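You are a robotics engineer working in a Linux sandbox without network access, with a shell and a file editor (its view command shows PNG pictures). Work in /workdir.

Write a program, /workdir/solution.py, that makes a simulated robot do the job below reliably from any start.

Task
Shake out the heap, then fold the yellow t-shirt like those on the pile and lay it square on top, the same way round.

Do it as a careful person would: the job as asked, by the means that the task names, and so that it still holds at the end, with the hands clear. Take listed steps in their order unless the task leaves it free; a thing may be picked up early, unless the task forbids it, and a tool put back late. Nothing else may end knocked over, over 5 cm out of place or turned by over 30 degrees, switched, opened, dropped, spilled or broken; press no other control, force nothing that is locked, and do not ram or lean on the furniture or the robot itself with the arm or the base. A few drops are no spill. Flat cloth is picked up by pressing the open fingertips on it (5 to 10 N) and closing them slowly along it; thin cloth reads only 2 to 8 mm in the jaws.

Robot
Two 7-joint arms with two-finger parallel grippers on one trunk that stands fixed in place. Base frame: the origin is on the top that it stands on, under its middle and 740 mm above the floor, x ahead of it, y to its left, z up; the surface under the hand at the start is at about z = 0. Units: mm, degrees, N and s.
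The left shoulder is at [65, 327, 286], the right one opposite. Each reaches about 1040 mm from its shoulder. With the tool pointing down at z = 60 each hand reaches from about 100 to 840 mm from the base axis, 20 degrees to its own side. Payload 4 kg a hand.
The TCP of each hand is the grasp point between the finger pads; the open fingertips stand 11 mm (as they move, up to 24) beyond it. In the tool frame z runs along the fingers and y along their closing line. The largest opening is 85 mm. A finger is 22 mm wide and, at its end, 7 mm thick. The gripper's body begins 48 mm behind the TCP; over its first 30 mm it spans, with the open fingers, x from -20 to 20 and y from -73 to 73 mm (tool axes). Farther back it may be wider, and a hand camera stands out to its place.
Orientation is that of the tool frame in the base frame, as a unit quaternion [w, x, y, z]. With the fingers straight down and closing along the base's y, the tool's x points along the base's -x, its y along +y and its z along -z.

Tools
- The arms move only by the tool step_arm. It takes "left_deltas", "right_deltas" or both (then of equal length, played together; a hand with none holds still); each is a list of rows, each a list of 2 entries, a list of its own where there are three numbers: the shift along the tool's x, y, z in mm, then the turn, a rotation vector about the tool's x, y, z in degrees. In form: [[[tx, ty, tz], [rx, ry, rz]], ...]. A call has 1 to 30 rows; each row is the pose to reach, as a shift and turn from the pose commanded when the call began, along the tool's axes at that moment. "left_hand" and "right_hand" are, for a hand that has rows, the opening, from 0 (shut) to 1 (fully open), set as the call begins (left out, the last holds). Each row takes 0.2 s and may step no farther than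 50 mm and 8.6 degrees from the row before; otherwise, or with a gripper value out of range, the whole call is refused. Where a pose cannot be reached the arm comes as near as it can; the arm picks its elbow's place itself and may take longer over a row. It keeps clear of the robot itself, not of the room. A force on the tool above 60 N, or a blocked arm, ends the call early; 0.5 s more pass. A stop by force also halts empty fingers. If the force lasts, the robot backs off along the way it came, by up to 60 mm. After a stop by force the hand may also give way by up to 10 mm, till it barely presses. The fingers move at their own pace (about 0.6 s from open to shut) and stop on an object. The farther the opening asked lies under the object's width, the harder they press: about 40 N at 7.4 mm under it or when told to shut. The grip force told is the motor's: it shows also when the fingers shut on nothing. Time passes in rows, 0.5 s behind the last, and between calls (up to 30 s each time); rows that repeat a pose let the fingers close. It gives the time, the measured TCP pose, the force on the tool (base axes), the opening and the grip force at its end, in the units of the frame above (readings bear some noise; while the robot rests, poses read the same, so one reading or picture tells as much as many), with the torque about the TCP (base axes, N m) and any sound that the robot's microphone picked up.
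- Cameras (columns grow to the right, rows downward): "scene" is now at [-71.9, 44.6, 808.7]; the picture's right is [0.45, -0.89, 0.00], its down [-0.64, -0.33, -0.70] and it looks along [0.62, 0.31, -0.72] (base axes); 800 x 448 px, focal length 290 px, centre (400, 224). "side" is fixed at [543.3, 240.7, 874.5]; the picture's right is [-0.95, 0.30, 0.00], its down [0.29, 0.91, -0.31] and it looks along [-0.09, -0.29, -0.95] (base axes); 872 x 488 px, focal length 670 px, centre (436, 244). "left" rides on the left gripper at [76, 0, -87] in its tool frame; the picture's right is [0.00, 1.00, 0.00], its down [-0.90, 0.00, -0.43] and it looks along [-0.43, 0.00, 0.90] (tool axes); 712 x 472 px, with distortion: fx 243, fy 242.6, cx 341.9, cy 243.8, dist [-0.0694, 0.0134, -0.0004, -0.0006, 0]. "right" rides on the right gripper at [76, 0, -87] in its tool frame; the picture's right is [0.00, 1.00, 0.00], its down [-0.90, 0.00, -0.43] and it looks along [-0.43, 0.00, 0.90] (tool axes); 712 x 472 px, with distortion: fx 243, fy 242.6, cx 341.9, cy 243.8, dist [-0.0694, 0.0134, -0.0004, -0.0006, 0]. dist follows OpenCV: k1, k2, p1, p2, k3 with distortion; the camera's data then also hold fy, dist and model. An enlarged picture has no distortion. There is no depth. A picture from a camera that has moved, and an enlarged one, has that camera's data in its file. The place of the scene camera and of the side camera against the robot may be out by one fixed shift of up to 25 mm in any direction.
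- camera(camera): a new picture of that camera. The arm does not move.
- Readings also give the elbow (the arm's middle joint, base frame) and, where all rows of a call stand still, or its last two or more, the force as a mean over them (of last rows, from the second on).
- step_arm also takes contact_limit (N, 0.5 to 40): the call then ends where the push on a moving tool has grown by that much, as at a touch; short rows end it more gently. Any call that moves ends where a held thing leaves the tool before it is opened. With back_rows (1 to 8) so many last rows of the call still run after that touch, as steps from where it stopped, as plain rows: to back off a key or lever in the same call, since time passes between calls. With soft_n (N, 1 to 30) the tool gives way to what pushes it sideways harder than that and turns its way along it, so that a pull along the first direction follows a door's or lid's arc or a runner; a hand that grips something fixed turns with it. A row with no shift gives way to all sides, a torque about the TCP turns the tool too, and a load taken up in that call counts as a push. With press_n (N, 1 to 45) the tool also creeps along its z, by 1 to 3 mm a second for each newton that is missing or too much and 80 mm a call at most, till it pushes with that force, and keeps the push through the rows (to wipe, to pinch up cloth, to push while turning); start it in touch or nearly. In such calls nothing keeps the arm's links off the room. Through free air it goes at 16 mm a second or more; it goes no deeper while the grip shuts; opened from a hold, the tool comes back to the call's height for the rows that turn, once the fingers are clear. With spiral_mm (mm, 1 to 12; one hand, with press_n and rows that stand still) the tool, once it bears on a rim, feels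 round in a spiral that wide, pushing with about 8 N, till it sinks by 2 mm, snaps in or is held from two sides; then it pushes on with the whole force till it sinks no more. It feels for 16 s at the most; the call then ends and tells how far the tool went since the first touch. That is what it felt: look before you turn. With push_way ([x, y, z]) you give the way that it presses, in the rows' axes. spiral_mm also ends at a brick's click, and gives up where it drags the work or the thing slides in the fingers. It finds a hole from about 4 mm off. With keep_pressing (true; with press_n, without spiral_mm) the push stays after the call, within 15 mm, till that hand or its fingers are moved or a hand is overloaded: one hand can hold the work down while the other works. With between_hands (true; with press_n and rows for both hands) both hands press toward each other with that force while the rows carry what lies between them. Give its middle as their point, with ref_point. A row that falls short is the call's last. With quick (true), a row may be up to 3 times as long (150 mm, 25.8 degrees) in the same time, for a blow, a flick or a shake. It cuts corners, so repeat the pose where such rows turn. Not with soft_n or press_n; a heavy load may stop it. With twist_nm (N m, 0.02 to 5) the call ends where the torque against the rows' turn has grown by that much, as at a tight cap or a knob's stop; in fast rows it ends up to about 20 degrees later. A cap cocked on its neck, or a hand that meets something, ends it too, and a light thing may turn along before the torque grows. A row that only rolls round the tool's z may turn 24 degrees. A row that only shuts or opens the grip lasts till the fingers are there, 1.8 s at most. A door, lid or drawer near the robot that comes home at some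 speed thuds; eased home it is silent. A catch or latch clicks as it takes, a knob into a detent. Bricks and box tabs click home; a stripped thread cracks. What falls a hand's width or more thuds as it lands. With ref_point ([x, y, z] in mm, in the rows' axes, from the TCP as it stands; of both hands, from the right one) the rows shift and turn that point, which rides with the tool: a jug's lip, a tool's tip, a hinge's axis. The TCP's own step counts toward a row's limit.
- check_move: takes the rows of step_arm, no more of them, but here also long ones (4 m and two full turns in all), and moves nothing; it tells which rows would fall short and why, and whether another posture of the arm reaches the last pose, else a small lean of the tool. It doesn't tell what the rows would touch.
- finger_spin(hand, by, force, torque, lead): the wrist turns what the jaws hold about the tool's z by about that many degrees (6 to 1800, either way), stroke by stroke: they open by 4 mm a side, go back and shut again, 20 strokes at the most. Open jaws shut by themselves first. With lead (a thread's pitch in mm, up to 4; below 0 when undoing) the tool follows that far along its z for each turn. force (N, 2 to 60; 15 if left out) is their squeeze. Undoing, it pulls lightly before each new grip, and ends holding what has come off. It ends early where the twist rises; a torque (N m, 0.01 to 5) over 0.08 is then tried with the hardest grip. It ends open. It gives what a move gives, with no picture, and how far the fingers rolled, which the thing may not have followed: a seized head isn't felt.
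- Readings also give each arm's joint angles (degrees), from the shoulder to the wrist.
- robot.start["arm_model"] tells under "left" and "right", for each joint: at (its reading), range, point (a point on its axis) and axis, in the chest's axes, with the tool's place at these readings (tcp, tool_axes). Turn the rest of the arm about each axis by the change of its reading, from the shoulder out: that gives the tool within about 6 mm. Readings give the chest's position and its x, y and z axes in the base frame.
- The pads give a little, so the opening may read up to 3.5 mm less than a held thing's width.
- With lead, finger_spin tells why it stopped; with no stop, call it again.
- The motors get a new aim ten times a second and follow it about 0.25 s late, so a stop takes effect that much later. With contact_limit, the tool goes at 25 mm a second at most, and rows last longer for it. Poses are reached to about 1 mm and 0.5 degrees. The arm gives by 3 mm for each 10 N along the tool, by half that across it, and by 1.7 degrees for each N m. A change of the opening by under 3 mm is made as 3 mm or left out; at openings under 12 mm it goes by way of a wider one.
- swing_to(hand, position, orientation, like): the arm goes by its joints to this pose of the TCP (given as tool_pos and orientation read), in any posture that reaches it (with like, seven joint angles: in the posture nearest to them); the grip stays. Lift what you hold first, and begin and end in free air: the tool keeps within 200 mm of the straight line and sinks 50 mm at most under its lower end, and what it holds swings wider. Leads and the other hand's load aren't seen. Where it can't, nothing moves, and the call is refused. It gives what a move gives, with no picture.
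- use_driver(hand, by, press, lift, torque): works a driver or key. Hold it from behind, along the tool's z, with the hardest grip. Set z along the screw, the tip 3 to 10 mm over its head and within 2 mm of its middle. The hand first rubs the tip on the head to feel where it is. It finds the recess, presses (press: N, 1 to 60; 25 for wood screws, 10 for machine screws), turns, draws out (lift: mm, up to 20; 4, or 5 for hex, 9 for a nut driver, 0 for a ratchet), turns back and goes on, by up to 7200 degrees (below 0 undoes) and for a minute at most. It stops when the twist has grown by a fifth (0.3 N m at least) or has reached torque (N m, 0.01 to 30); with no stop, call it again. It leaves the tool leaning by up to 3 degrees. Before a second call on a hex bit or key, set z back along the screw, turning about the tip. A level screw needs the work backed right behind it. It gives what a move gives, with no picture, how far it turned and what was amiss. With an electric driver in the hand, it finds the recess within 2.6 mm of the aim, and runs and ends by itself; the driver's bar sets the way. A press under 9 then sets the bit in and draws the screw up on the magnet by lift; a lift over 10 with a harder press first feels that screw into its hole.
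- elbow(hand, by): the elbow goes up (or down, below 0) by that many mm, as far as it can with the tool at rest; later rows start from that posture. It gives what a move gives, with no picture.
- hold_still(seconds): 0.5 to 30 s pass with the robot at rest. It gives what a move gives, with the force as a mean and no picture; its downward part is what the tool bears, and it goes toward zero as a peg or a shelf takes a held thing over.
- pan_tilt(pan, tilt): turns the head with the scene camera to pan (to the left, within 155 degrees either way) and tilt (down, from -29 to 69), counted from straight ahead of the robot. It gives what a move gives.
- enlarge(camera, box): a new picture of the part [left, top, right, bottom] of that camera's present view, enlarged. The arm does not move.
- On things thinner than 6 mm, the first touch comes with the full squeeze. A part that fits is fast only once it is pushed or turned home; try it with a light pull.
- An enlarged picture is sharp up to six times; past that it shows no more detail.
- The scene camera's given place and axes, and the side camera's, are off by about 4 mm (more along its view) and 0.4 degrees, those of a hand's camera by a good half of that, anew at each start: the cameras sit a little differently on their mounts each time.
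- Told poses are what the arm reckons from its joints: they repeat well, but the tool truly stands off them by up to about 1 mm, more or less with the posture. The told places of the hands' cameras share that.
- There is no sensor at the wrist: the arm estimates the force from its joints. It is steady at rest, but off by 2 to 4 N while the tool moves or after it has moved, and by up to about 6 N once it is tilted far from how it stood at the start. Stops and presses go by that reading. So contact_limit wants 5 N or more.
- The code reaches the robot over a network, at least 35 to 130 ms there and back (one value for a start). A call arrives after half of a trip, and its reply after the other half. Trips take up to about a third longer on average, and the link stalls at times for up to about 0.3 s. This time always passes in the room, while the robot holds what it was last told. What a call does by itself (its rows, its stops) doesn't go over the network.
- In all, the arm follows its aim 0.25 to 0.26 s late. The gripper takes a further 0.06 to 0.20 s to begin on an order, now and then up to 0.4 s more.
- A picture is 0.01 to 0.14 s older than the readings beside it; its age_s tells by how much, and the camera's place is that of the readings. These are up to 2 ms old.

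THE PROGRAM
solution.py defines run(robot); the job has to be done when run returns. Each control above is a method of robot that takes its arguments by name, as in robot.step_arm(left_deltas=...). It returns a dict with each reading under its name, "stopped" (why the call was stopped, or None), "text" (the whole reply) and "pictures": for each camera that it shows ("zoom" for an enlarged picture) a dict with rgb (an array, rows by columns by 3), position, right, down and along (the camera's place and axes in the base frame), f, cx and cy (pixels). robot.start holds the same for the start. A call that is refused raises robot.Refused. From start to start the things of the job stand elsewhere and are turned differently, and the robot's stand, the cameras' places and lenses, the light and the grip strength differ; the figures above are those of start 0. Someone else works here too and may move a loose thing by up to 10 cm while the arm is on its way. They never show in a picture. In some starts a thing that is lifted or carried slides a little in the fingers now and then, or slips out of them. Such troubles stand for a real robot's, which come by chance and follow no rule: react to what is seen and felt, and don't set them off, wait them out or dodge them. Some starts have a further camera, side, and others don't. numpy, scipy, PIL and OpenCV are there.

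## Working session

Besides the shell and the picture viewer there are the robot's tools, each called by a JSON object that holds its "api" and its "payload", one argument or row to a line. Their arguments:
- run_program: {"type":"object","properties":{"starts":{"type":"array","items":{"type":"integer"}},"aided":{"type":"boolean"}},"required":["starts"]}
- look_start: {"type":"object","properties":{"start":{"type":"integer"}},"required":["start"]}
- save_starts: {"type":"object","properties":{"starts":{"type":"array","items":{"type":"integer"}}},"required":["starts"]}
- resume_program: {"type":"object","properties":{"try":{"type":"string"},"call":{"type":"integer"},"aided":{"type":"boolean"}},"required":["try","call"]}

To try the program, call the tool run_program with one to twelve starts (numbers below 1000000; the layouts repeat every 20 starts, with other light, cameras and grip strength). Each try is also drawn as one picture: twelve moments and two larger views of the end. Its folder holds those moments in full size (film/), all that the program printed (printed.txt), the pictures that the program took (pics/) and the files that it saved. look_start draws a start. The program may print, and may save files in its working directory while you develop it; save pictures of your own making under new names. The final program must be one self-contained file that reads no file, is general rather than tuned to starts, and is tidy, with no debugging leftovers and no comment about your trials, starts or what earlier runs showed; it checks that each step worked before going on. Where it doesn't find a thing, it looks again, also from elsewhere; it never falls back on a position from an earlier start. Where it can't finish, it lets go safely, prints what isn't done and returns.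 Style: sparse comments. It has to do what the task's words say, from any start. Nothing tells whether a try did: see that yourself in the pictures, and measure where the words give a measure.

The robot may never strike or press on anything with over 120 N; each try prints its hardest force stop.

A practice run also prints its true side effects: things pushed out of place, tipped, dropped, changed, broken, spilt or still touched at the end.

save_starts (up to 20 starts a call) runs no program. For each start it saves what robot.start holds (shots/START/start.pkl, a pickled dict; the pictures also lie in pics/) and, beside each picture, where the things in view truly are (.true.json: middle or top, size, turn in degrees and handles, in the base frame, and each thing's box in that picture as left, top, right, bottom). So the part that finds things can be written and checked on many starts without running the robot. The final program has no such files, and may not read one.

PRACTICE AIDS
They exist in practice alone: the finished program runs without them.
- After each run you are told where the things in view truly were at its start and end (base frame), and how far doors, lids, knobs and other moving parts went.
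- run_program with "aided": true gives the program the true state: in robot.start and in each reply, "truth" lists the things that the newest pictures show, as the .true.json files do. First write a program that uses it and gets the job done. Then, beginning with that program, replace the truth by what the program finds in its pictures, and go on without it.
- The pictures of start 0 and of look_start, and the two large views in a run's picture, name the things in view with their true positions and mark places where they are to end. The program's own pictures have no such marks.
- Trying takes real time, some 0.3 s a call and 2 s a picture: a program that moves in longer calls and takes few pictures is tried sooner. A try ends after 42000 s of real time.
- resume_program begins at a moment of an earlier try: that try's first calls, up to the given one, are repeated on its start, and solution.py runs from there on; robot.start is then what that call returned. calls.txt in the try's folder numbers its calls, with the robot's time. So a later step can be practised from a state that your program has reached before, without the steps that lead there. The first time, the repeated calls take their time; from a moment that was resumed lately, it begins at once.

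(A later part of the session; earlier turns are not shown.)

```bash
cd /workdir; sed -n 285,425p src/job.py; cat src/xt.py
```

```text
        hand = self.nearest_hand(centre)
        self.go({OTHER[hand]: self.rest(OTHER[hand])}, step=100)
        self.pinch({hand: self.stance(hand, centre, [arms.heading(hand, centre)])}, {hand: room.pile.frame.x * 3}, room.top + 10, 46)

    def take_tail(self, hold_on):
        """Lifts the shirt and draws it out on the table, then pinches the end that trails last."""
        arms, room, (hand,) = self.arms, self.room, self.gripping
        top, low, tails = (590, 210, (130, 270)) if hold_on else (390, 110, (240, 330))
        end, tails = vec(0, DRAG, low), [vec(0, y, 0) for y in tails]
        spots = [(('alone', hand), vec(0, 0), 1), (('alone', hand), end, .5), (('low', hand), end, .5)]
        spots += [('flat', vec(x, y), .15) for x in (-110, -40, 40, 110) for y in np.linspace(tails[0][1] - 70, DRAG, 6)]
        pairs = [(end, tail) if hand == LEFT else (tail, end) for tail in tails] if hold_on else []
        plans = {h: room.place(spots + [(('pinch', h), tail, 1) for tail in tails], pairs, [1]) for h in ([OTHER[hand]] if hold_on else HANDS)}
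        taker = min(plans, key=lambda h: plans[h][0] + 8 * (h == LEFT))
        line = plans[taker][1]
        log('plan tail', hand, taker, round(plans[taker][0], 1), line.origin, round(bearing(line.y)))  #DEV
        yaws = bearing(line.y) + vec(0, 180)
        yaw, _ = self.wrist(hand, yaws + (0 if hold_on else 90), line(0, 0), later=line(0, DRAG))
        self.go({hand: arms.at(hand, z=max(arms.pose[hand][2], top * .6)), OTHER[hand]: self.rest(OTHER[hand])},
                {hand: pose(line(0, 0), top, yaw)}, step=70, grip={OTHER[hand]: 85})
        arms.raise_elbow(hand)
        # The tip trails only if it is dragged as it lands.
        self.go({hand: arms.at(hand, line(0, 330), top - 160)}, {hand: arms.at(hand, line(0, DRAG), low)})
        if not hold_on:
            self.drop(hand)
        other, centre = arms.pose[hand] if hold_on else self.rest(OTHER[taker]), line.place(np.mean(tails, 0)[:2])
        self.go({taker: arms.viewpoint(taker, centre, 280, other), OTHER[taker]: other}, step=100)
        sight = Sight([arms.picture(taker)], room, centre, 6, 300)
        dump(sight)  #DEV
        points = sight.points[line.local(sight.points)[:, 1] < DRAG - (170 if hold_on else 50)]
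        if len(points) < 100:
            self.corner[hand] = None
            raise Lost('no end of the shirt lies within reach')
        far = norm(points - line(0, DRAG)) - 4 * np.maximum(room.cost(('pinch', taker), points) - 20, 0)
        spot, inward, _ = sight.end(points[far.argmax()])
        stances = [self.stance(taker, spot, options) for options in (yaws, yaws[:1], yaws[1:])]
        self.pinch({taker: max(stances, key=lambda p: min(arms.gap({taker: at_height(p, 100)}), 30))}, {taker: inward}, thickness=5, opening=46)
        self.corner[taker] = SHOULDER if not hold_on else HEM if self.corner[hand][1] > MIDDLE else SLEEVE

    def stretch(self, z):
        """Draws the held edge taut; gives the span at which it hangs straight."""
        self.go(self.pair(middle(self.arms.pose), z, 590), step=25, contact_limit=6)
        return np.clip(self.span() - 14 - .25 * max(self.span() - 430, 0), 250, 530)

    def shake(self, z, span, size):
        centre, flick = middle(self.arms.pose), across(unit(apart(self.arms.pose))) * size
        up, down = self.pair(centre + flick, z + 1.2 * size, span - 10), self.pair(centre - flick, z - size / 3, span - 10)
        self.go(up, down, down, up, up, down, down, up, up, self.pair(centre, z, span), step=140)

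    def spread(self, lay, depth, span=None, shake=45, keep=None):
        """Shakes the held shirt out and draws it down along the frame's -x, so that it trails flat; gives the span."""
        z = depth + 45
        self.carry(lay(depth * .6, 0), z, span or max(self.span() - 20, 260), lay.y)
        if span is None:
            self.shake(z, self.stretch(z), shake)
            span = self.stretch(z)
        else:
            self.shake(z, span, shake)
        log('span', round(span))  #DEV
        self.go(self.pair(lay(depth + 50, 0), depth + 10, span), step=70)
        slack = span - max(span - 400, 0) / 7
        low = max(10, self.room.floor(np.linspace(lay(10, -span / 2), lay(10, span / 2), 30)).max())
        self.go(self.pair(lay(25, 0), low + 12, slack), self.pair(lay(0, 0), low, slack))
        self.release([h for h in HANDS if h != keep], slide=-lay.x * 42)
        return span

    def plan(self, left, right, senses, then, sag=0):
        """Where to lay the shirt by these two points, so that one of the pairs in then can be taken next; and the cost."""
        key = str((left, right, senses, then))
        if key not in self.plans:
            hung, half = hanging(left, right), norm(left - right) / 2
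            depth = hung.local(OUTLINE)[:, 0].max() + sag

            def laid(point):
                x, y = hung.local(point)
                return vec(abs(x + sag * max(1 - (y / half) ** 4, 0)) - PLEAT, y, 0)

            def place(pair):
                hands = [((kind, h), p, 1) for kind, places in (('low', low), ('high', high), ('pinch', pair)) for h, p in zip(HANDS, places)]
                return self.room.place(spots + hands, [low, high, pair], senses)

            low, high = ([vec(x, s * half, z) for s in (1, -1)] for x, z in ((-20, 10), (depth + 50, depth + 10)))
            spots = [('lie', laid(point), .25 if point[1] < 330 else .12) for point in PARTS]
            spots += [('over', laid(point), 1 / len(WEIGHT)) for point in WEIGHT]
            spots += [('rim', laid(point), .3 if abs(point[0]) < 210 else .1) for point in RIM]
            spots += [('taut', vec(x, y), .3) for x in (-25, 10) for y in np.linspace(-half - 20, half + 20, 9)]
            self.plans[key] = min((place([laid(point) for point in pair]) for pair in then), key=lambda plan: plan[0])
        return self.plans[key]

    def spread_by_ends(self, keep):
        """Most often these are a sleeve and the hem's far corner. One hand holds on."""
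        grips = [SLEEVE if self.corner[h][1] > MIDDLE else HEM * [-1, 1] for h in HANDS]
        then = [grip if h == keep else ARM * [-1, 1] for h, grip in zip(HANDS, grips)]
        cost, lay = self.plan(*grips, (1, -1), [then], sag=50)
        log('plan ends', keep, round(cost, 1), lay.origin, round(bearing(lay.x)), lay.sense)  #DEV
        span = self.spread(lay, 370, keep=keep)
        return Shirt(self.look(lay(160, 0)), lay, span)

    def reach_cost(self, left, right):
        return sum(self.room.cost(('pinch', h), xy) for h, xy in zip(HANDS, (left, right))) + self.room.crowding(vec(left, 0), vec(right, 0))

    def holds(self, shirt):
        return shirt.holds({h: self.arms.pose[h][:2] for h in self.gripping}) if shirt.fit > .8 else []

    def let_go(self, lay):
        if self.gripping:
            self.release(list(self.gripping), slide=-lay.x * 42)

    def take_pair(self, left, right, lay):
        """Pinches two holds, with the jaws across the line between them."""
        line, half = bearing(left.place - right.place), norm(left.point - right.point) / 2
        turn = wrap(bearing(lay.y) - 90) - wrap(line - 90)
        holds = {h: (hold, lay(0, s * half)) for h, hold, s in zip(HANDS, (left, right), (1, -1)) if hold.hand is None}
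        options = []
        for yaws in itertools.product((line, line + 180), repeat=len(holds)):
            choice = [(h, hold.place, [yaw], turn, later) for (h, (hold, later)), yaw in zip(holds.items(), yaws)]
            spots = {h: self.stance(h, *rest) for h, *rest in choice}
            twists = vec(*[self.wrist(h, yaw, xy, *rest)[1] for h, xy, yaw, *rest in choice])
            options.append((twists.sum() / 100 + short(-twists, -WRIST_PLAY).sum() / 4 + short(self.arms.gap(spots), 35), spots))
        spots = min(options, key=lambda option: option[0])[1]
        flat = all(hold.flat for hold, _ in holds.values())
        self.pinch(spots, {h: hold.inward for h, (hold, _) in holds.items()}, *((3, OPENING) if flat else (5, 44)))

    def best_pair(self, shirt, face_up):
        """The two holds by which the shirt is best laid again, the frame for that, and whether it will lie face up."""
        pairs, options = [], []
        for left, right in itertools.permutations(self.holds(shirt), 2):
            hung = hanging(left.point, right.point)
            free = all(hung.local(w)[0] > 0 and single(hung, w, 30) for w in WAIST)
            if left.hand != RIGHT and right.hand != LEFT and norm(left.point - right.point) > 295 and free:
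                cost = sum(self.room.cost(('pinch', h), hold.place) for h, hold in zip(HANDS, (left, right)) if hold.hand is None)
                cost += self.room.crowding(vec(left.place, 0), vec(right.place, 0)) + left.flaw + right.flaw + 15 * min(np.abs(hung.y))
                cost += 5 * (hung.origin[1] < 100)
                pairs.append((cost, left, right, hung))
        for cost, left, right, hung in sorted(pairs, key=lambda pair: pair[0])[:4]:
            far = max(HEM, ARM, key=lambda p: hung.local(p * [0, 1])[0])
            for up, (a, b), flaw in ((True, WAIST, 0), (False, (far, far * [-1, 1]), 22)):
                if cost + flaw < min([option[0] for option in options] + [45]):
                    sense = hung.sense * shirt.frame.sense * (1 if up == face_up else -1)
                    more, lay = self.plan(left.point, right.point, [sense], [(a, b), (b, a)])
                    options.append((cost + flaw + more, left, right, lay, up))

PATIENCE = 335.0
BASE = TUCK
_plan = Folder.tuck_plan
def tuck_plan(self, frame, length, *choice):
    out = _plan(self, frame, length, *choice)
    self.__dict__.setdefault('chosen', []).append((out[2], choice))
    return out
Folder.tuck_plan = tuck_plan
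VARIANTS = dict(
    base={}, taut=dict(span=12), slack=dict(span=-14), low=dict(dz=-18), high=dict(dz=18), fast=dict(steps=(46, 46)), out=dict(lean=-12), inw=dict(lean=12),
    drag=dict(path=((125, 385), (15, 262), (-132, 205), (-45, 125), (55, 36), (88, 20))),
    deep=dict(path=((92, 396), (11, 335), (-118, 180), (-37, 110), (55, 36), (88, 20))),
    roll=dict(roll=True))
def shot(self, tag):
    r = self.arms.robot
    r.camera(camera='side' if 'side' in r.start['pictures'] else 'scene')
    T = r.truth; f = self.room.pile.frame
    if not T: return log("SHOT", tag)
    log('SHOT', tag, T['top_z'], np.hstack([f.local(np.array(T['corners'])[:, :2]) * [self.side_ * f.sense * -1, 1], np.array(T['corners'])[:, 2:]]).astype(int).tolist(),
        (f.local(np.array(T['neck'])[:2]) * [self.side_ * f.sense * -1, 1]).astype(int).tolist())
def trial(self, frame, length, choice, name, path=BASE, span=0, dz=0, lean=0, steps=(28, 32), roll=False, first=False):
    global TUCK
    TUCK = path
    tuck = _plan(self, frame, length, *choice)[4]
    TUCK = BASE
    y, top = self.room.pile.frame.y, self.collar_hand()
    for i, poses in enumerate(tuck):
        for h in HANDS:
            poses[h][:2] += y * span / 2 * (1 if h == top else -1)
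            poses[h][2] += dz / 2 * (-1 if h == top else 1) * (i < 4)
            poses[h][4:] += y * lean * (i < 4)
    gap = self.arms.least_gap({}, *tuck)
    if name != 'base' and (gap < 12 or max(map(self.arms.swivel, HANDS)) > 70):
        log('SKIP', name, gap); return
    if not first:
        self.go(tuck[0], step=70)
        for hand in HANDS: self.arms.raise_elbow(hand)
    self.go(*tuck[:1] * 3, *tuck[1:3], step=steps[0])
    shot(self, name + ' mid')
    self.go(*tuck[3:], *([tuck[4], tuck[3], tuck[2], *tuck[3:]] if roll else []), step=steps[1])
    shot(self, name + ' end')
def stack(self, frame, length):
    global SNAP, TUCK, SIDE_CREASE
    arms, pile, top = self.arms, self.room.pile, self.collar_hand()
    choices = itertools.product((1, -1), itertools.product((0, 180), repeat=2), (8, 18), (None, bearing(pile.frame.x)))
    best = 60, None
    for cost, side, spots, carry, tuck in sorted((self.tuck_plan(frame, length, *choice) for choice in choices), key=lambda plan: plan[0]):
        if cost < best[0]:
            gap = arms.least_gap(spots, *carry, *tuck)
            best = min(best, (cost + short(gap, 30) + 60 * (gap < 4), side, spots, carry, tuck), key=lambda plan: plan[0])
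    if best[1] is None:
        return False
    cost, side, spots, carry, tuck = best
    choice = next(c for s, c in self.chosen if s is spots); self.side_ = side; SNAP = False
    log('   stack', round(cost, 1), 'side', side, choice, 'gap', round(arms.least_gap(spots, *carry, *tuck)), *spots.values(), '|', *tuck[2].values(), '|', *tuck[-1].values())
    log('   in-plane', [np.round([t[h][4:] @ pile.frame.y for t in tuck]).tolist() for h in (OTHER[top], top)])
    self.pinch(spots, {top: -frame.y, OTHER[top]: frame.y}, thickness=6)
    self.go(*carry, step=70)
    self.over_pile = True
    for hand in HANDS: arms.raise_elbow(hand)
    rng = np.random.default_rng(int(abs(arms.robot.start['left_tool_pos'][0]) * 10))
    for i, name in enumerate(['base', *rng.permutation(list(VARIANTS)[1:]), 'base']):
        trial(self, frame, length, choice, name, first=i == 0, **VARIANTS[name])
    self.release(slide=across(pile.frame.y) * side * SLIDE, opening=28, rise=1)
    self.stacked()
    shot(self, 'released')
    d = 18
    SIDE_CREASE -= d
    again = [(x - d * k, z - d * j) for (x, z), k, j in zip(BASE, (0, 0, 0, .5, 1, 1), (1, 1, 1, .5, 0, 0))]
    TUCK = again
    on = Frame(pile.frame(0, 5 - length / 2), pile.frame.x, pile.frame.y)
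    best = 90, None
    for cost, side, spots, carry, tuck in sorted((self.tuck_plan(on, length, side, *c) for c in itertools.product(itertools.product((0, 180), repeat=2), (8, 18), (None, bearing(pile.frame.x)))), key=lambda plan: plan[0]):
        gap = arms.least_gap({h: at_height(p, 50) for h, p in spots.items()}, *carry, *tuck)
        best = min(best, (cost * .3 + short(gap, 30) + 90 * (gap < 4), side, spots, carry, tuck), key=lambda plan: plan[0])
    if best[1] is None: raise Stuck('no second tuck')
    cost, side, spots, carry, tuck = best
    log('   again', cost, *spots.values())
    self.pinch(spots, {top: -pile.frame.y, OTHER[top]: pile.frame.y}, thickness=self.room.top + 13)
    self.go(*carry, step=70)
    shot(self, 'again hang')
    for hand in HANDS: arms.raise_elbow(hand)
    self.go(*tuck[:1] * 3, *tuck[1:3], step=28)
    shot(self, 'again mid')
    self.go(*tuck[3:], step=32)
    shot(self, 'again end')
    self.release(slide=across(pile.frame.y) * side * SLIDE, opening=28, rise=1)
    self.pat()
    self.stacked()
    shot(self, 'again released')
    raise Stuck('experiment over')
def guarded(self, frame, length):
    try: return stack(self, frame, length)
    except (Lost, self.arms.robot.Refused) as e:
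        if not self.over_pile: raise
        log('LOST in experiment', e); raise Stuck('experiment lost')
Folder.stack = guarded
```

```bash
cd /workdir; cat src/motion.py src/room.py
```

```text
# ---------------------------------------------------------------- arms

LEFT, RIGHT = HANDS = ('left', 'right')
OTHER = {LEFT: RIGHT, RIGHT: LEFT}
TIP = 24.0  # the shut fingertips stand this far beyond the TCP
WRIST_PLAY = 158.0
# Balls round the camera, its counterpart and the jaws: their places from the fingertips in the tool's axes, and radii.
HAND = np.array([(76, 0, -111, 33), (60, 0, -165, 33), (-38, 0, -135, 22), (0, 52, -75, 22), (0, -52, -75, 22), (0, 0, -75, 30), (0, 0, -30, 22)])
MAST = np.array([(0, 0, 50), (40, 0, 100), (0, 0, 150)] + [(-.08 * z, 0, z) for z in range(200, 850, 50)])


def pose(xy, z, yaw, lean=(0, 0)):
    """Place of the shut fingertips, bearing of the camera's side, and the fingers' lean as a level vector in degrees."""
    return vec(xy[:2], z, yaw, lean)


def at_height(p, z):
    return pose(p, z, p[3], p[4:])


def pointing(lean):
    angle = norm(lean)[..., None]
    return np.concatenate([np.radians(lean) * np.sinc(angle / 180), -np.cos(np.radians(angle))], -1)


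def orientation(p):
    return Rot.from_rotvec(vec(-across(p[4:]), 0), degrees=True) * Rot.from_euler('ZX', [p[3], 180], degrees=True)


class Arms:
    def __init__(self, robot):
        self.robot, self.now = robot, robot.start
        self.shoulder, self.links, self.pose = {}, {}, {}
        for hand in HANDS:
            model = robot.start['arm_model'][hand]
            joints = np.array(model['point']) + robot.start['chest position']
            self.shoulder[hand] = vec(joints[0][:2], joints[1][2])
            ends = np.vstack([joints[[1, 3, 5]], vec(model['tcp']) + robot.start['chest position']])
            self.links[hand] = norm(np.diff(ends, axis=0)) + [0, 0, TIP]
            self.pose[hand] = self.read_pose(hand, 0)

    def turn(self, hand):
        return Rot.from_quat(np.roll(self.now[hand + '_orientation'], -1))

    def tip(self, hand):
        return vec(self.now[hand + '_tool_pos']) + self.turn(hand).apply(UP * TIP)

    def width(self, hand):
        return self.now[hand + '_grip_width']

    def force(self, hand):
        return vec(self.now[hand + '_ft_force'])

    def swivel(self, hand):
        return abs(self.now[hand + '_joint angles'][2])

    def read_pose(self, hand, near):
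        fingers = self.turn(hand).apply(UP)
        lean = unit(fingers[:2]) * np.degrees(np.arccos(np.clip(-fingers[2], -1, 1)))
        level = Rot.from_rotvec(vec(across(lean), 0), degrees=True) * self.turn(hand)
        return vec(self.tip(hand), near + wrap(bearing(level.apply([1, 0, 0])) - near), lean)

    def at(self, hand, xy=None, z=None, yaw=None):
        """The hand's present pose with these parts changed."""
        p = self.pose[hand]
        return pose(*[old if new is None else new for old, new in zip((p[:2], p[2], p[3]), (xy, z, yaw))], p[4:])

    def heading(self, hand, p):
        return bearing(vec(p)[:2] - self.shoulder[hand][:2])

    def plain(self, hand, xy, z):
        return pose(xy, z, self.heading(hand, xy))

    def bends(self, hand, p, lean):
        """Turn of the arm, then its shoulder, elbow and wrist angles, with the elbow uppermost."""
        upper, fore, tool = self.links[hand]
        fingers = pointing(lean)
        d = p[:3] - tool * fingers - self.shoulder[hand]
        r, z = norm(d[..., :2]), d[..., 2]
        elbow = np.arccos(np.clip((r * r + z * z - upper ** 2 - fore ** 2) / (2 * upper * fore), -1, 1))
        shoulder = np.arctan2(r, z) - np.arctan2(fore * np.sin(elbow), upper + fore * np.cos(elbow))
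        outward = (d[..., :2] * fingers[..., :2]).sum(-1) / r
        wrist = np.arccos(np.clip(outward * np.sin(shoulder + elbow) + fingers[..., 2] * np.cos(shoulder + elbow), -1, 1))
        return np.degrees([np.arctan2(d[..., 1], d[..., 0]), shoulder, elbow, wrist])

    def reaching_lean(self, hand, p, along=None, limit=100):
        """The lean nearest to the pose's own, changed along one bearing, with which the arm gets there."""
        heading = self.heading(hand, p)
        changes = np.arange(-limit, limit, .5)
        leans = p[4:] + changes[np.argsort(np.abs(changes)), None] * way(heading if along is None else along)
        turn, _, elbow, wrist = self.bends(hand, p, leans)
        good = (elbow > 28) & (elbow < 139) & (wrist < 106) & (np.abs(wrap(turn - heading)) < 60)
        return leans[good.argmax()] if good.any() else None

    def reachable(self, hand, p, along=None, limit=100):
        """The pose with its lean and yaw changed as far as the arm needs."""
        lean = self.reaching_lean(hand, p, along, limit)
        lean = p[4:] if lean is None else lean
        turn = self.bends(hand, p, lean)[0]
        return pose(p, p[2], np.clip(p[3], turn - WRIST_PLAY, turn + WRIST_PLAY), lean)

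    def balls(self, hand, p):
        """Centres and radii of balls that cover the arm in this pose."""
        p = self.reachable(hand, p)
        (turn, slope, _, _), (upper, _, tool) = self.bends(hand, p, p[4:]), self.links[hand]
        shoulder, fingers = self.shoulder[hand], pointing(p[4:])
        joints = [shoulder * [1, 1, 0], shoulder, shoulder + upper * vec(way(turn) * way(slope)[1], way(slope)[0]),
                  p[:3] - tool * fingers, p[:3] - 120 * fingers]
        arm = np.vstack([np.linspace(a, b, 9)[1:] for a, b in zip(joints, joints[1:])])
        return np.vstack([arm, p[:3] + orientation(p).apply(HAND[:, :3])]), vec([50] * 24, [45] * 8, HAND[:, 3])

    def gap(self, poses):
        """The room between the two arms; a hand without a pose stays where it is."""
        (a, ra), (b, rb) = (self.balls(h, poses.get(h, self.pose[h])) for h in HANDS)
        return (norm(a[:, None] - b) - ra[:, None] - rb).min()

    def from_mast(self, hand, p):
        centres, radii = self.balls(hand, p)
        return (norm(centres[:, None] - MAST) - radii[:, None]).min() - 45

    def least_gap(self, *ways):
        """The least room between the arms on the way from the first of these poses to the last."""
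        at, least = {**self.pose, **ways[0]}, self.gap(ways[0])
        for goal in ways[1:]:
            n = int(max(np.abs(p - at[h]).max() for h, p in goal.items()) / 45) + 1
            for k in np.arange(1, n + 1) / n:
                least = min(least, self.gap({h: at[h] + (goal.get(h, at[h]) - at[h]) * k for h in HANDS}))
            at.update(goal)
        return least

    def swing(self, hand, p):
        aim = self.reachable(hand, p)
        turn, shoulder, elbow, wrist = self.bends(hand, aim, aim[4:])
        sign = 1 if hand == LEFT else -1
        like = vec(-sign * turn, shoulder, 0, elbow, 0, wrist, sign * (turn - aim[3]))
        self.now = self.robot.swing_to(hand=hand, position=(p[:3] - orientation(aim).apply(UP * TIP)).tolist(),
                                       orientation=np.roll(orientation(aim).as_quat(), 1).tolist(), like=like.tolist())
        self.pose[hand] = p

    def raise_elbow(self, hand, play=22):
        """Takes the elbow back to the top if it has wandered; the tool stays at rest."""
        if play < self.swivel(hand) < 85 and abs(self.now[hand + '_joint angles'][1]) > 12:
            self.now = self.robot.elbow(hand=hand, by=150)

    def settle(self, hand, play):
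        """Restores the usual posture, by a swing if need be; tells whether the arm has it."""
        self.raise_elbow(hand)
        try:
            if self.swivel(hand) > play:
                self.swing(hand, self.pose[hand])
        except self.robot.Refused:
            log('REFUSED')  #DEV
            return False
        return True

    def aimed(self, hand):
        """The TCP's commanded place and turn: a pressing tool stands back from its aim."""
        fingers = self.turn(hand).apply(UP)
        push = -self.force(hand) @ fingers
        return vec(self.now[hand + '_tool_pos']) + fingers * .3 * push * (push > 5), self.turn(hand)

    def rows(self, ways, step, twist):
        """Cuts a list of {hand: pose} into rows of TCP places and turns, short enough for the tool and for every joint."""
        def state(hand, p):
            p = self.reachable(hand, p)
            angles, turn = self.bends(hand, p, p[4:]), orientation(p)
            return p[:3] - turn.apply(UP * TIP), turn, vec(angles, angles[0] - p[3])

        def length(a, b):
            return max(norm(b[0] - a[0]) / step, np.degrees((a[1].inv() * b[1]).magnitude()) / twist, np.abs(b[2] - a[2]).max() / 10.5, 1e-6)

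        def between(a, b, k):
            return a[0] + k * (b[0] - a[0]), a[1] * Rot.from_rotvec(k * (a[1].inv() * b[1]).as_rotvec()), a[2] + k * (b[2] - a[2])

        at = {h: self.pose[h] for h in HANDS if any(h in w for w in ways)}
        rows = [{h: (*self.aimed(h), state(h, p)[2]) for h, p in at.items()}]
        for goal in ways:
            goal = {**at, **goal}
            n = int(max(np.abs(goal[h] - at[h]).max() for h in at) / 12) + 1
            fine = [rows[-1]] + [{h: state(h, at[h] + (goal[h] - at[h]) * k) for h in at} for k in np.arange(1, n + 1) / n]
            cost = np.cumsum([0] + [max(length(a[h], b[h]) for h in at) for a, b in zip(fine, fine[1:])])
            for c in np.linspace(0, cost[-1], int(np.ceil(cost[-1])) + 1)[1:]:
                i = min(np.searchsorted(cost, c), n)
                rows.append({h: between(fine[i - 1][h], fine[i][h], (c - cost[i - 1]) / (cost[i] - cost[i - 1])) for h in at})
            at = goal
        return rows[1:], at

    def deltas(self, rows):
        call = {}
        for hand in rows[0]:
            origin, turn = self.aimed(hand)
            call[hand + '_deltas'] = [[turn.inv().apply(r[hand][0] - origin).tolist(),
                                       (turn.inv() * r[hand][1]).as_rotvec(degrees=True).tolist()] for r in rows]
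        return call

    def move(self, *ways, step=46, grip=None, **options):
        """Runs through the poses, with the openings (mm) set first; tells whether the hands got to the last."""
        grip = grip or {}
        ways = [{**{h: self.pose[h] for h in grip}, **(ways[0] if ways else {})}, *ways[1:]]
        if step > 48:
            options['quick'] = True
        rows, goal = self.rows(ways, step, 16 if step > 48 else 8)
        for first in range(0, len(rows), 30):
            part = rows[first:first + 30]
            self.now = self.robot.step_arm(**self.deltas(part), **{h + '_hand': w / 85 for h, w in grip.items()}, **options)
            if self.now['stopped'] or any(norm(self.aimed(h)[0] - part[-1][h][0]) > 8 for h in goal):
                break
        arrived = all(norm(self.tip(h) - goal[h][:3]) < 14 for h in goal)
        for hand, p in goal.items():
            self.pose[hand] = p if arrived else self.read_pose(hand, p[3])
        return arrived

    def viewpoint(self, hand, target, z=400, beside=None):
        """A pose from which the hand's camera looks down on the target, clear of the other hand's pose if that is given."""
        heading = self.heading(hand, target)
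        for tilt in sorted(np.arange(-30, 66, 2.0), key=lambda t: abs(t - 12)):
            c, s = way(tilt)
            back = 76 * c - 111 * s + (z + 76 * s + 111 * c) * np.tan(np.radians(tilt - 12))
            p = pose(target[:2] - way(heading) * back, z, heading, way(heading) * tilt)
            if (p[:2] - self.shoulder[hand][:2]) @ way(heading) > 230 and self.reaching_lean(hand, p, limit=.5) is not None:
                if beside is None or self.gap({hand: p, OTHER[hand]: beside}) > 50:
                    return p
        return self.plain(hand, self.shoulder[hand][:2] + way(heading) * 300, z)

    def picture(self, camera):
        pic = self.robot.camera(camera=camera)['pictures'][camera]
        if camera in HANDS:
            pic['other arm'] = self.balls(OTHER[camera], self.pose[OTHER[camera]])
        return pic


# ---------------------------------------------------------------- table and pile

class Frame:
    """Level axes, of either handedness."""

    def __init__(self, origin, x, y):
        self.origin, self.x, self.y, self.axes = origin, x, y, np.array([x, y])
        self.sense = np.sign(across(x) @ y)

    def __call__(self, x, y):
        return self.origin + x * self.x + y * self.y

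    def place(self, xy):
        return self.origin + xy @ self.axes

    def local(self, xy):
        return (xy - self.origin) @ self.axes.T


class Pile:
    """A box whose frame has y toward the collar."""

    def __init__(self, x, y, heading, width, length, height):
        self.frame = Frame(vec(x, y), way(heading - 90), way(heading))
        self.size, self.height = vec(width, length), height
        self.mark, self.sticking_out = None, 0.0

    def distance(self, xy):
        beyond = np.abs(self.frame.local(xy)) - self.size / 2
        return norm(np.maximum(beyond, 0)) + np.minimum(beyond.max(-1), 0)

    def sight_gap(self, eye, xy, z=0.0):
        """How far the lines from the eye to these places at height z pass beside the pile."""
        levels = (eye[2] - np.linspace(8, self.height, 4)) / (eye[2] - z)
        return np.min([self.distance(eye[:2] + (xy - eye[:2]) * k) for k in levels], 0)


def solid(mask, radius):
    return morph(ndi.binary_fill_holes(morph(mask, cv2.MORPH_CLOSE, radius)), cv2.MORPH_OPEN, 1)


def ink(rgb, cloth, res):
    """How strongly each cell of the cloth is printed on: darker and greyer than the cloth around it."""
    usual = cv2.medianBlur(rgb, 2 * int(22 / res) + 1).astype(np.float32) + 5
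    rgb = rgb.astype(np.float32) + 5
    greyer = cv2.GaussianBlur(rgb[..., 2] / rgb[..., 0] - usual[..., 2] / usual[..., 0], (0, 0), 2.5 / res)
    darker = 1 - rgb[..., 0] / usual[..., 0]
    return morph(cloth, cv2.MORPH_ERODE, 9 / res) * np.clip((darker - .04) / .06, 0, 1) * np.clip((greyer - .005 - .15 * darker) / .015, 0, 1)


def find_pile(pics, inside, old=None):
    """The folded pile: the squarest yellow thing on the table, with the print at the end away from its collar."""
    grid = Grid((350, 0), 800, 4) if old is None else Grid(old.frame.origin, 280, 4)
    views = [look_down(pic, grid, 35) for pic in pics]
    shown = sum(seen * 1.0 for _, seen in views)
    cloth = sum((solid(yellow(rgb), 1) & seen) * 1.0 for rgb, seen in views) > .7 * shown
    depth = ndi.distance_transform_edt(solid(cloth & (inside(grid.xy) > 0), 1)) * grid.res
    cores, count = ndi.label(depth > 65)
    best = (.8, None)
    for core in range(1, count + 1):
        blob = (ndi.distance_transform_edt(cores != core) * grid.res < 90) & (depth > 0)
        box = cv2.minAreaRect(grid.xy[morph(blob, cv2.MORPH_OPEN, 4)].astype(np.float32))
        if min(box[1]) > 165:
            best = max(best, (blob.sum() * grid.res ** 2 / np.prod(np.add(box[1], grid.res)), box), key=lambda b: b[0])
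    if best[1] is None:
        return None
    centre, (length, width), heading = best[1]
    return fit_pile(pics, Pile(*centre, heading, width, length, 40 if old is None else old.height))


def fit_pile(pics, guess):
    """Takes the height from the print's parallax, the box from its outline, and the way round from the print's place."""
    grid = Grid(guess.frame.origin, 240, 2)
    rims, prints = [], []
    for pic in filter(on_hand, pics):
        eye = vec(pic['position'])
        rgb, seen = look_down(pic, grid, guess.height)
        cloth = solid(yellow(rgb), 2)
        rim = grid.xy[cloth & ~morph(cloth, cv2.MORPH_ERODE, 1) & morph(seen, cv2.MORPH_ERODE, 3)][::3]
        rims.append((eye, rim[np.abs(guess.sight_gap(eye, rim, guess.height)) < 25]))
        top = guess.distance(grid.xy) < -5
        if (cloth & seen)[top].mean() > .85:
            prints.append((eye, cv2.GaussianBlur(ink(rgb, cloth & seen & top, grid.res), (0, 0), 1.2)))
    if not prints or sum(len(rim) for _, rim in rims) < 100 or max(p.sum() for _, p in prints) < 5:
        return None

    def printed(z):
        cells = [grid.cell(eye[:2] + (grid.xy - eye[:2]) * (eye[2] - guess.height) / (eye[2] - z)) for eye, _ in prints]
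        return np.array([cv2.remap(p, c.astype(np.float32), None, cv2.INTER_LINEAR) for (_, p), c in zip(prints, cells)])

    def agreement(z):
        layers = printed(z)
        return (layers.sum(0) ** 2).sum() / (layers ** 2).sum()

    def misfit(p):
        return vec(*[Pile(*p, height).sight_gap(eye, rim, guess.height) for eye, rim in rims])

    height = guess.height if len(prints) < 2 else max(np.arange(16, 90, 2.0), key=agreement)
    start = vec(guess.frame.origin, bearing(guess.frame.y), guess.size)
    x, y, heading, width, length = box = optimize.least_squares(misfit, start, loss='cauchy', f_scale=5, max_nfev=25).x
    mark = grid.xy.reshape(-1, 2)[cv2.GaussianBlur(printed(height).sum(0), (0, 0), 12).argmax()]
    quarter = int(np.round(wrap(bearing(vec(x, y) - mark) - heading) / 90))
    pile = Pile(x, y, heading + 90 * quarter, *((length, width) if quarter % 2 else (width, length)), height)
    pile.mark, pile.sticking_out = mark, np.percentile(misfit(box), 99)
    return pile


def short(value, wanted):
    return (np.maximum(wanted - value, 0) / 10) ** 2


def crossing(line):
    """What it costs to have the left hand this far from the right one."""
    return short(-abs(wrap(bearing(line) - 90)), -45 - norm(line) / 12) * 2


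class Room:
    """The free table, as maps of what it costs to put cloth or a hand at each place."""

    def __init__(self, table, arms):
        self.normals, self.offsets = table
        self.arms, self.bases = arms, {h: arms.shoulder[h][:2] for h in HANDS}
        self.grid = Grid((300, 0), 1250, 5)
        self.pile, self.top, self.maps = None, 0.0, {}
        self.whim, self.chance = 0.0, np.random.default_rng(0)

    def inside(self, xy):
        return (self.offsets - xy @ self.normals.T).min(-1)

    def rest(self, hand):
        return self.bases[hand] + way(25 if hand == LEFT else -25) * 410

    def put_pile(self, pile):
        self.pile, xy = pile, self.grid.xy
        edge, beside, mast = self.inside(xy), pile.distance(xy), norm(xy)
        out = {h: norm(xy - self.bases[h]) for h in HANDS}
        posts = np.minimum(mast - 10, np.minimum(*out.values())) - 48
        roomy = .004 * (short(edge, 90) + short(beside, 110))
        maps = {'lie': .07 * short(edge, 5) + .3 * short(edge, -110) + short(beside, 5) + .5 * short(posts, 0) + roomy,
                'flat': short(edge, 8) + short(beside, 22) + short(posts, 15) + roomy,
                'over': np.clip((20 - edge) / 50, 0, 1) / .06,
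                'taut': short(beside, 22) + short(posts, 0),
                'rim': short(beside, 32)}
        for h in HANDS:
            aside = np.abs(bearing((xy - self.bases[h]).T).T)
            body = short(mast, 170) + short(out[OTHER[h]], 160) + short(out[h], 170) + 9 * short(-aside, -66)
            maps['high', h] = body + .03 * short(-out[h], -720)
            resting = np.linspace(self.bases[OTHER[h]], self.rest(OTHER[h]), 6)
            maps['alone', h] = maps['high', h] + .3 * short(np.min([norm(xy - p) for p in resting], 0), 200)
            maps['low', h] = body + .05 * short(out[h], 260) + .05 * short(-out[h], -730) + .05 * short(beside, 35)
            maps['pinch', h] = (body + .08 * short(out[h], 270) + .08 * short(-out[h], -700) + short(-out[h], -820)
                                + short(edge, 30) + short(beside, 48) + roomy)
        self.maps = {kind: values.astype(np.float32) for kind, values in maps.items()}

    def cost(self, kind, xy):
        column, row = np.clip(np.round(self.grid.cell(xy)).astype(int), 0, 2 * self.grid.n).T
        return self.maps[kind][row, column]

    def crowding(self, left, right):
        """What it costs to have the fingertips at these two points."""
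        yaw = bearing(left - right)
        gap = self.arms.gap({LEFT: pose(left, left[2], wrap(yaw)), RIGHT: pose(right, right[2], wrap(yaw + 180))})
        return crossing((left - right)[:2]) + .6 * short(gap, 50)

    def place(self, spots, pairs, senses):
        """The cheapest frame and its cost, for a list of (map, point, weight) and pairs of places of the two hands in it."""
        n, options = self.grid.n, []
        for angle, sense in itertools.product(np.arange(0, 360, 5.0), senses):
            axes = np.array([-sense * across(way(angle)), way(angle)])
            if sum(crossing((left - right)[:2] @ axes) for left, right in pairs) > 30:
                continue
            sums = [self.whim * self.chance.random(), 0]
            for kind, point, weight in spots:
                column, row = n + np.round(point[:2] @ axes / self.grid.res).astype(int)
                sums[kind == 'over'] += weight * self.maps[kind][row - 110:row + 111:2, column - 70:column + 91:2]
            # A shirt slides off once enough of it hangs over the table's edge.
            total = sums[0] + sums[1] ** 3
            row, column = np.unravel_index(total.argmin(), total.shape)
            options.append((total.min(), Frame(self.grid.place((n - 70 + 2 * column, n - 110 + 2 * row)), *axes)))
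        best = np.inf, None
        for cost, frame in sorted(options, key=lambda option: option[0]):
            if cost < best[0]:
                cost += sum(self.crowding(*[vec(frame.place(p[:2]), p[2]) for p in pair]) for pair in pairs)
                best = min(best, (cost, frame), key=lambda option: option[0])
        return best

    def floor(self, xy):
        """The lowest safe height of the fingertips."""
        return np.interp(self.pile.distance(xy), [18, 30], [self.top + 14, -30])
```

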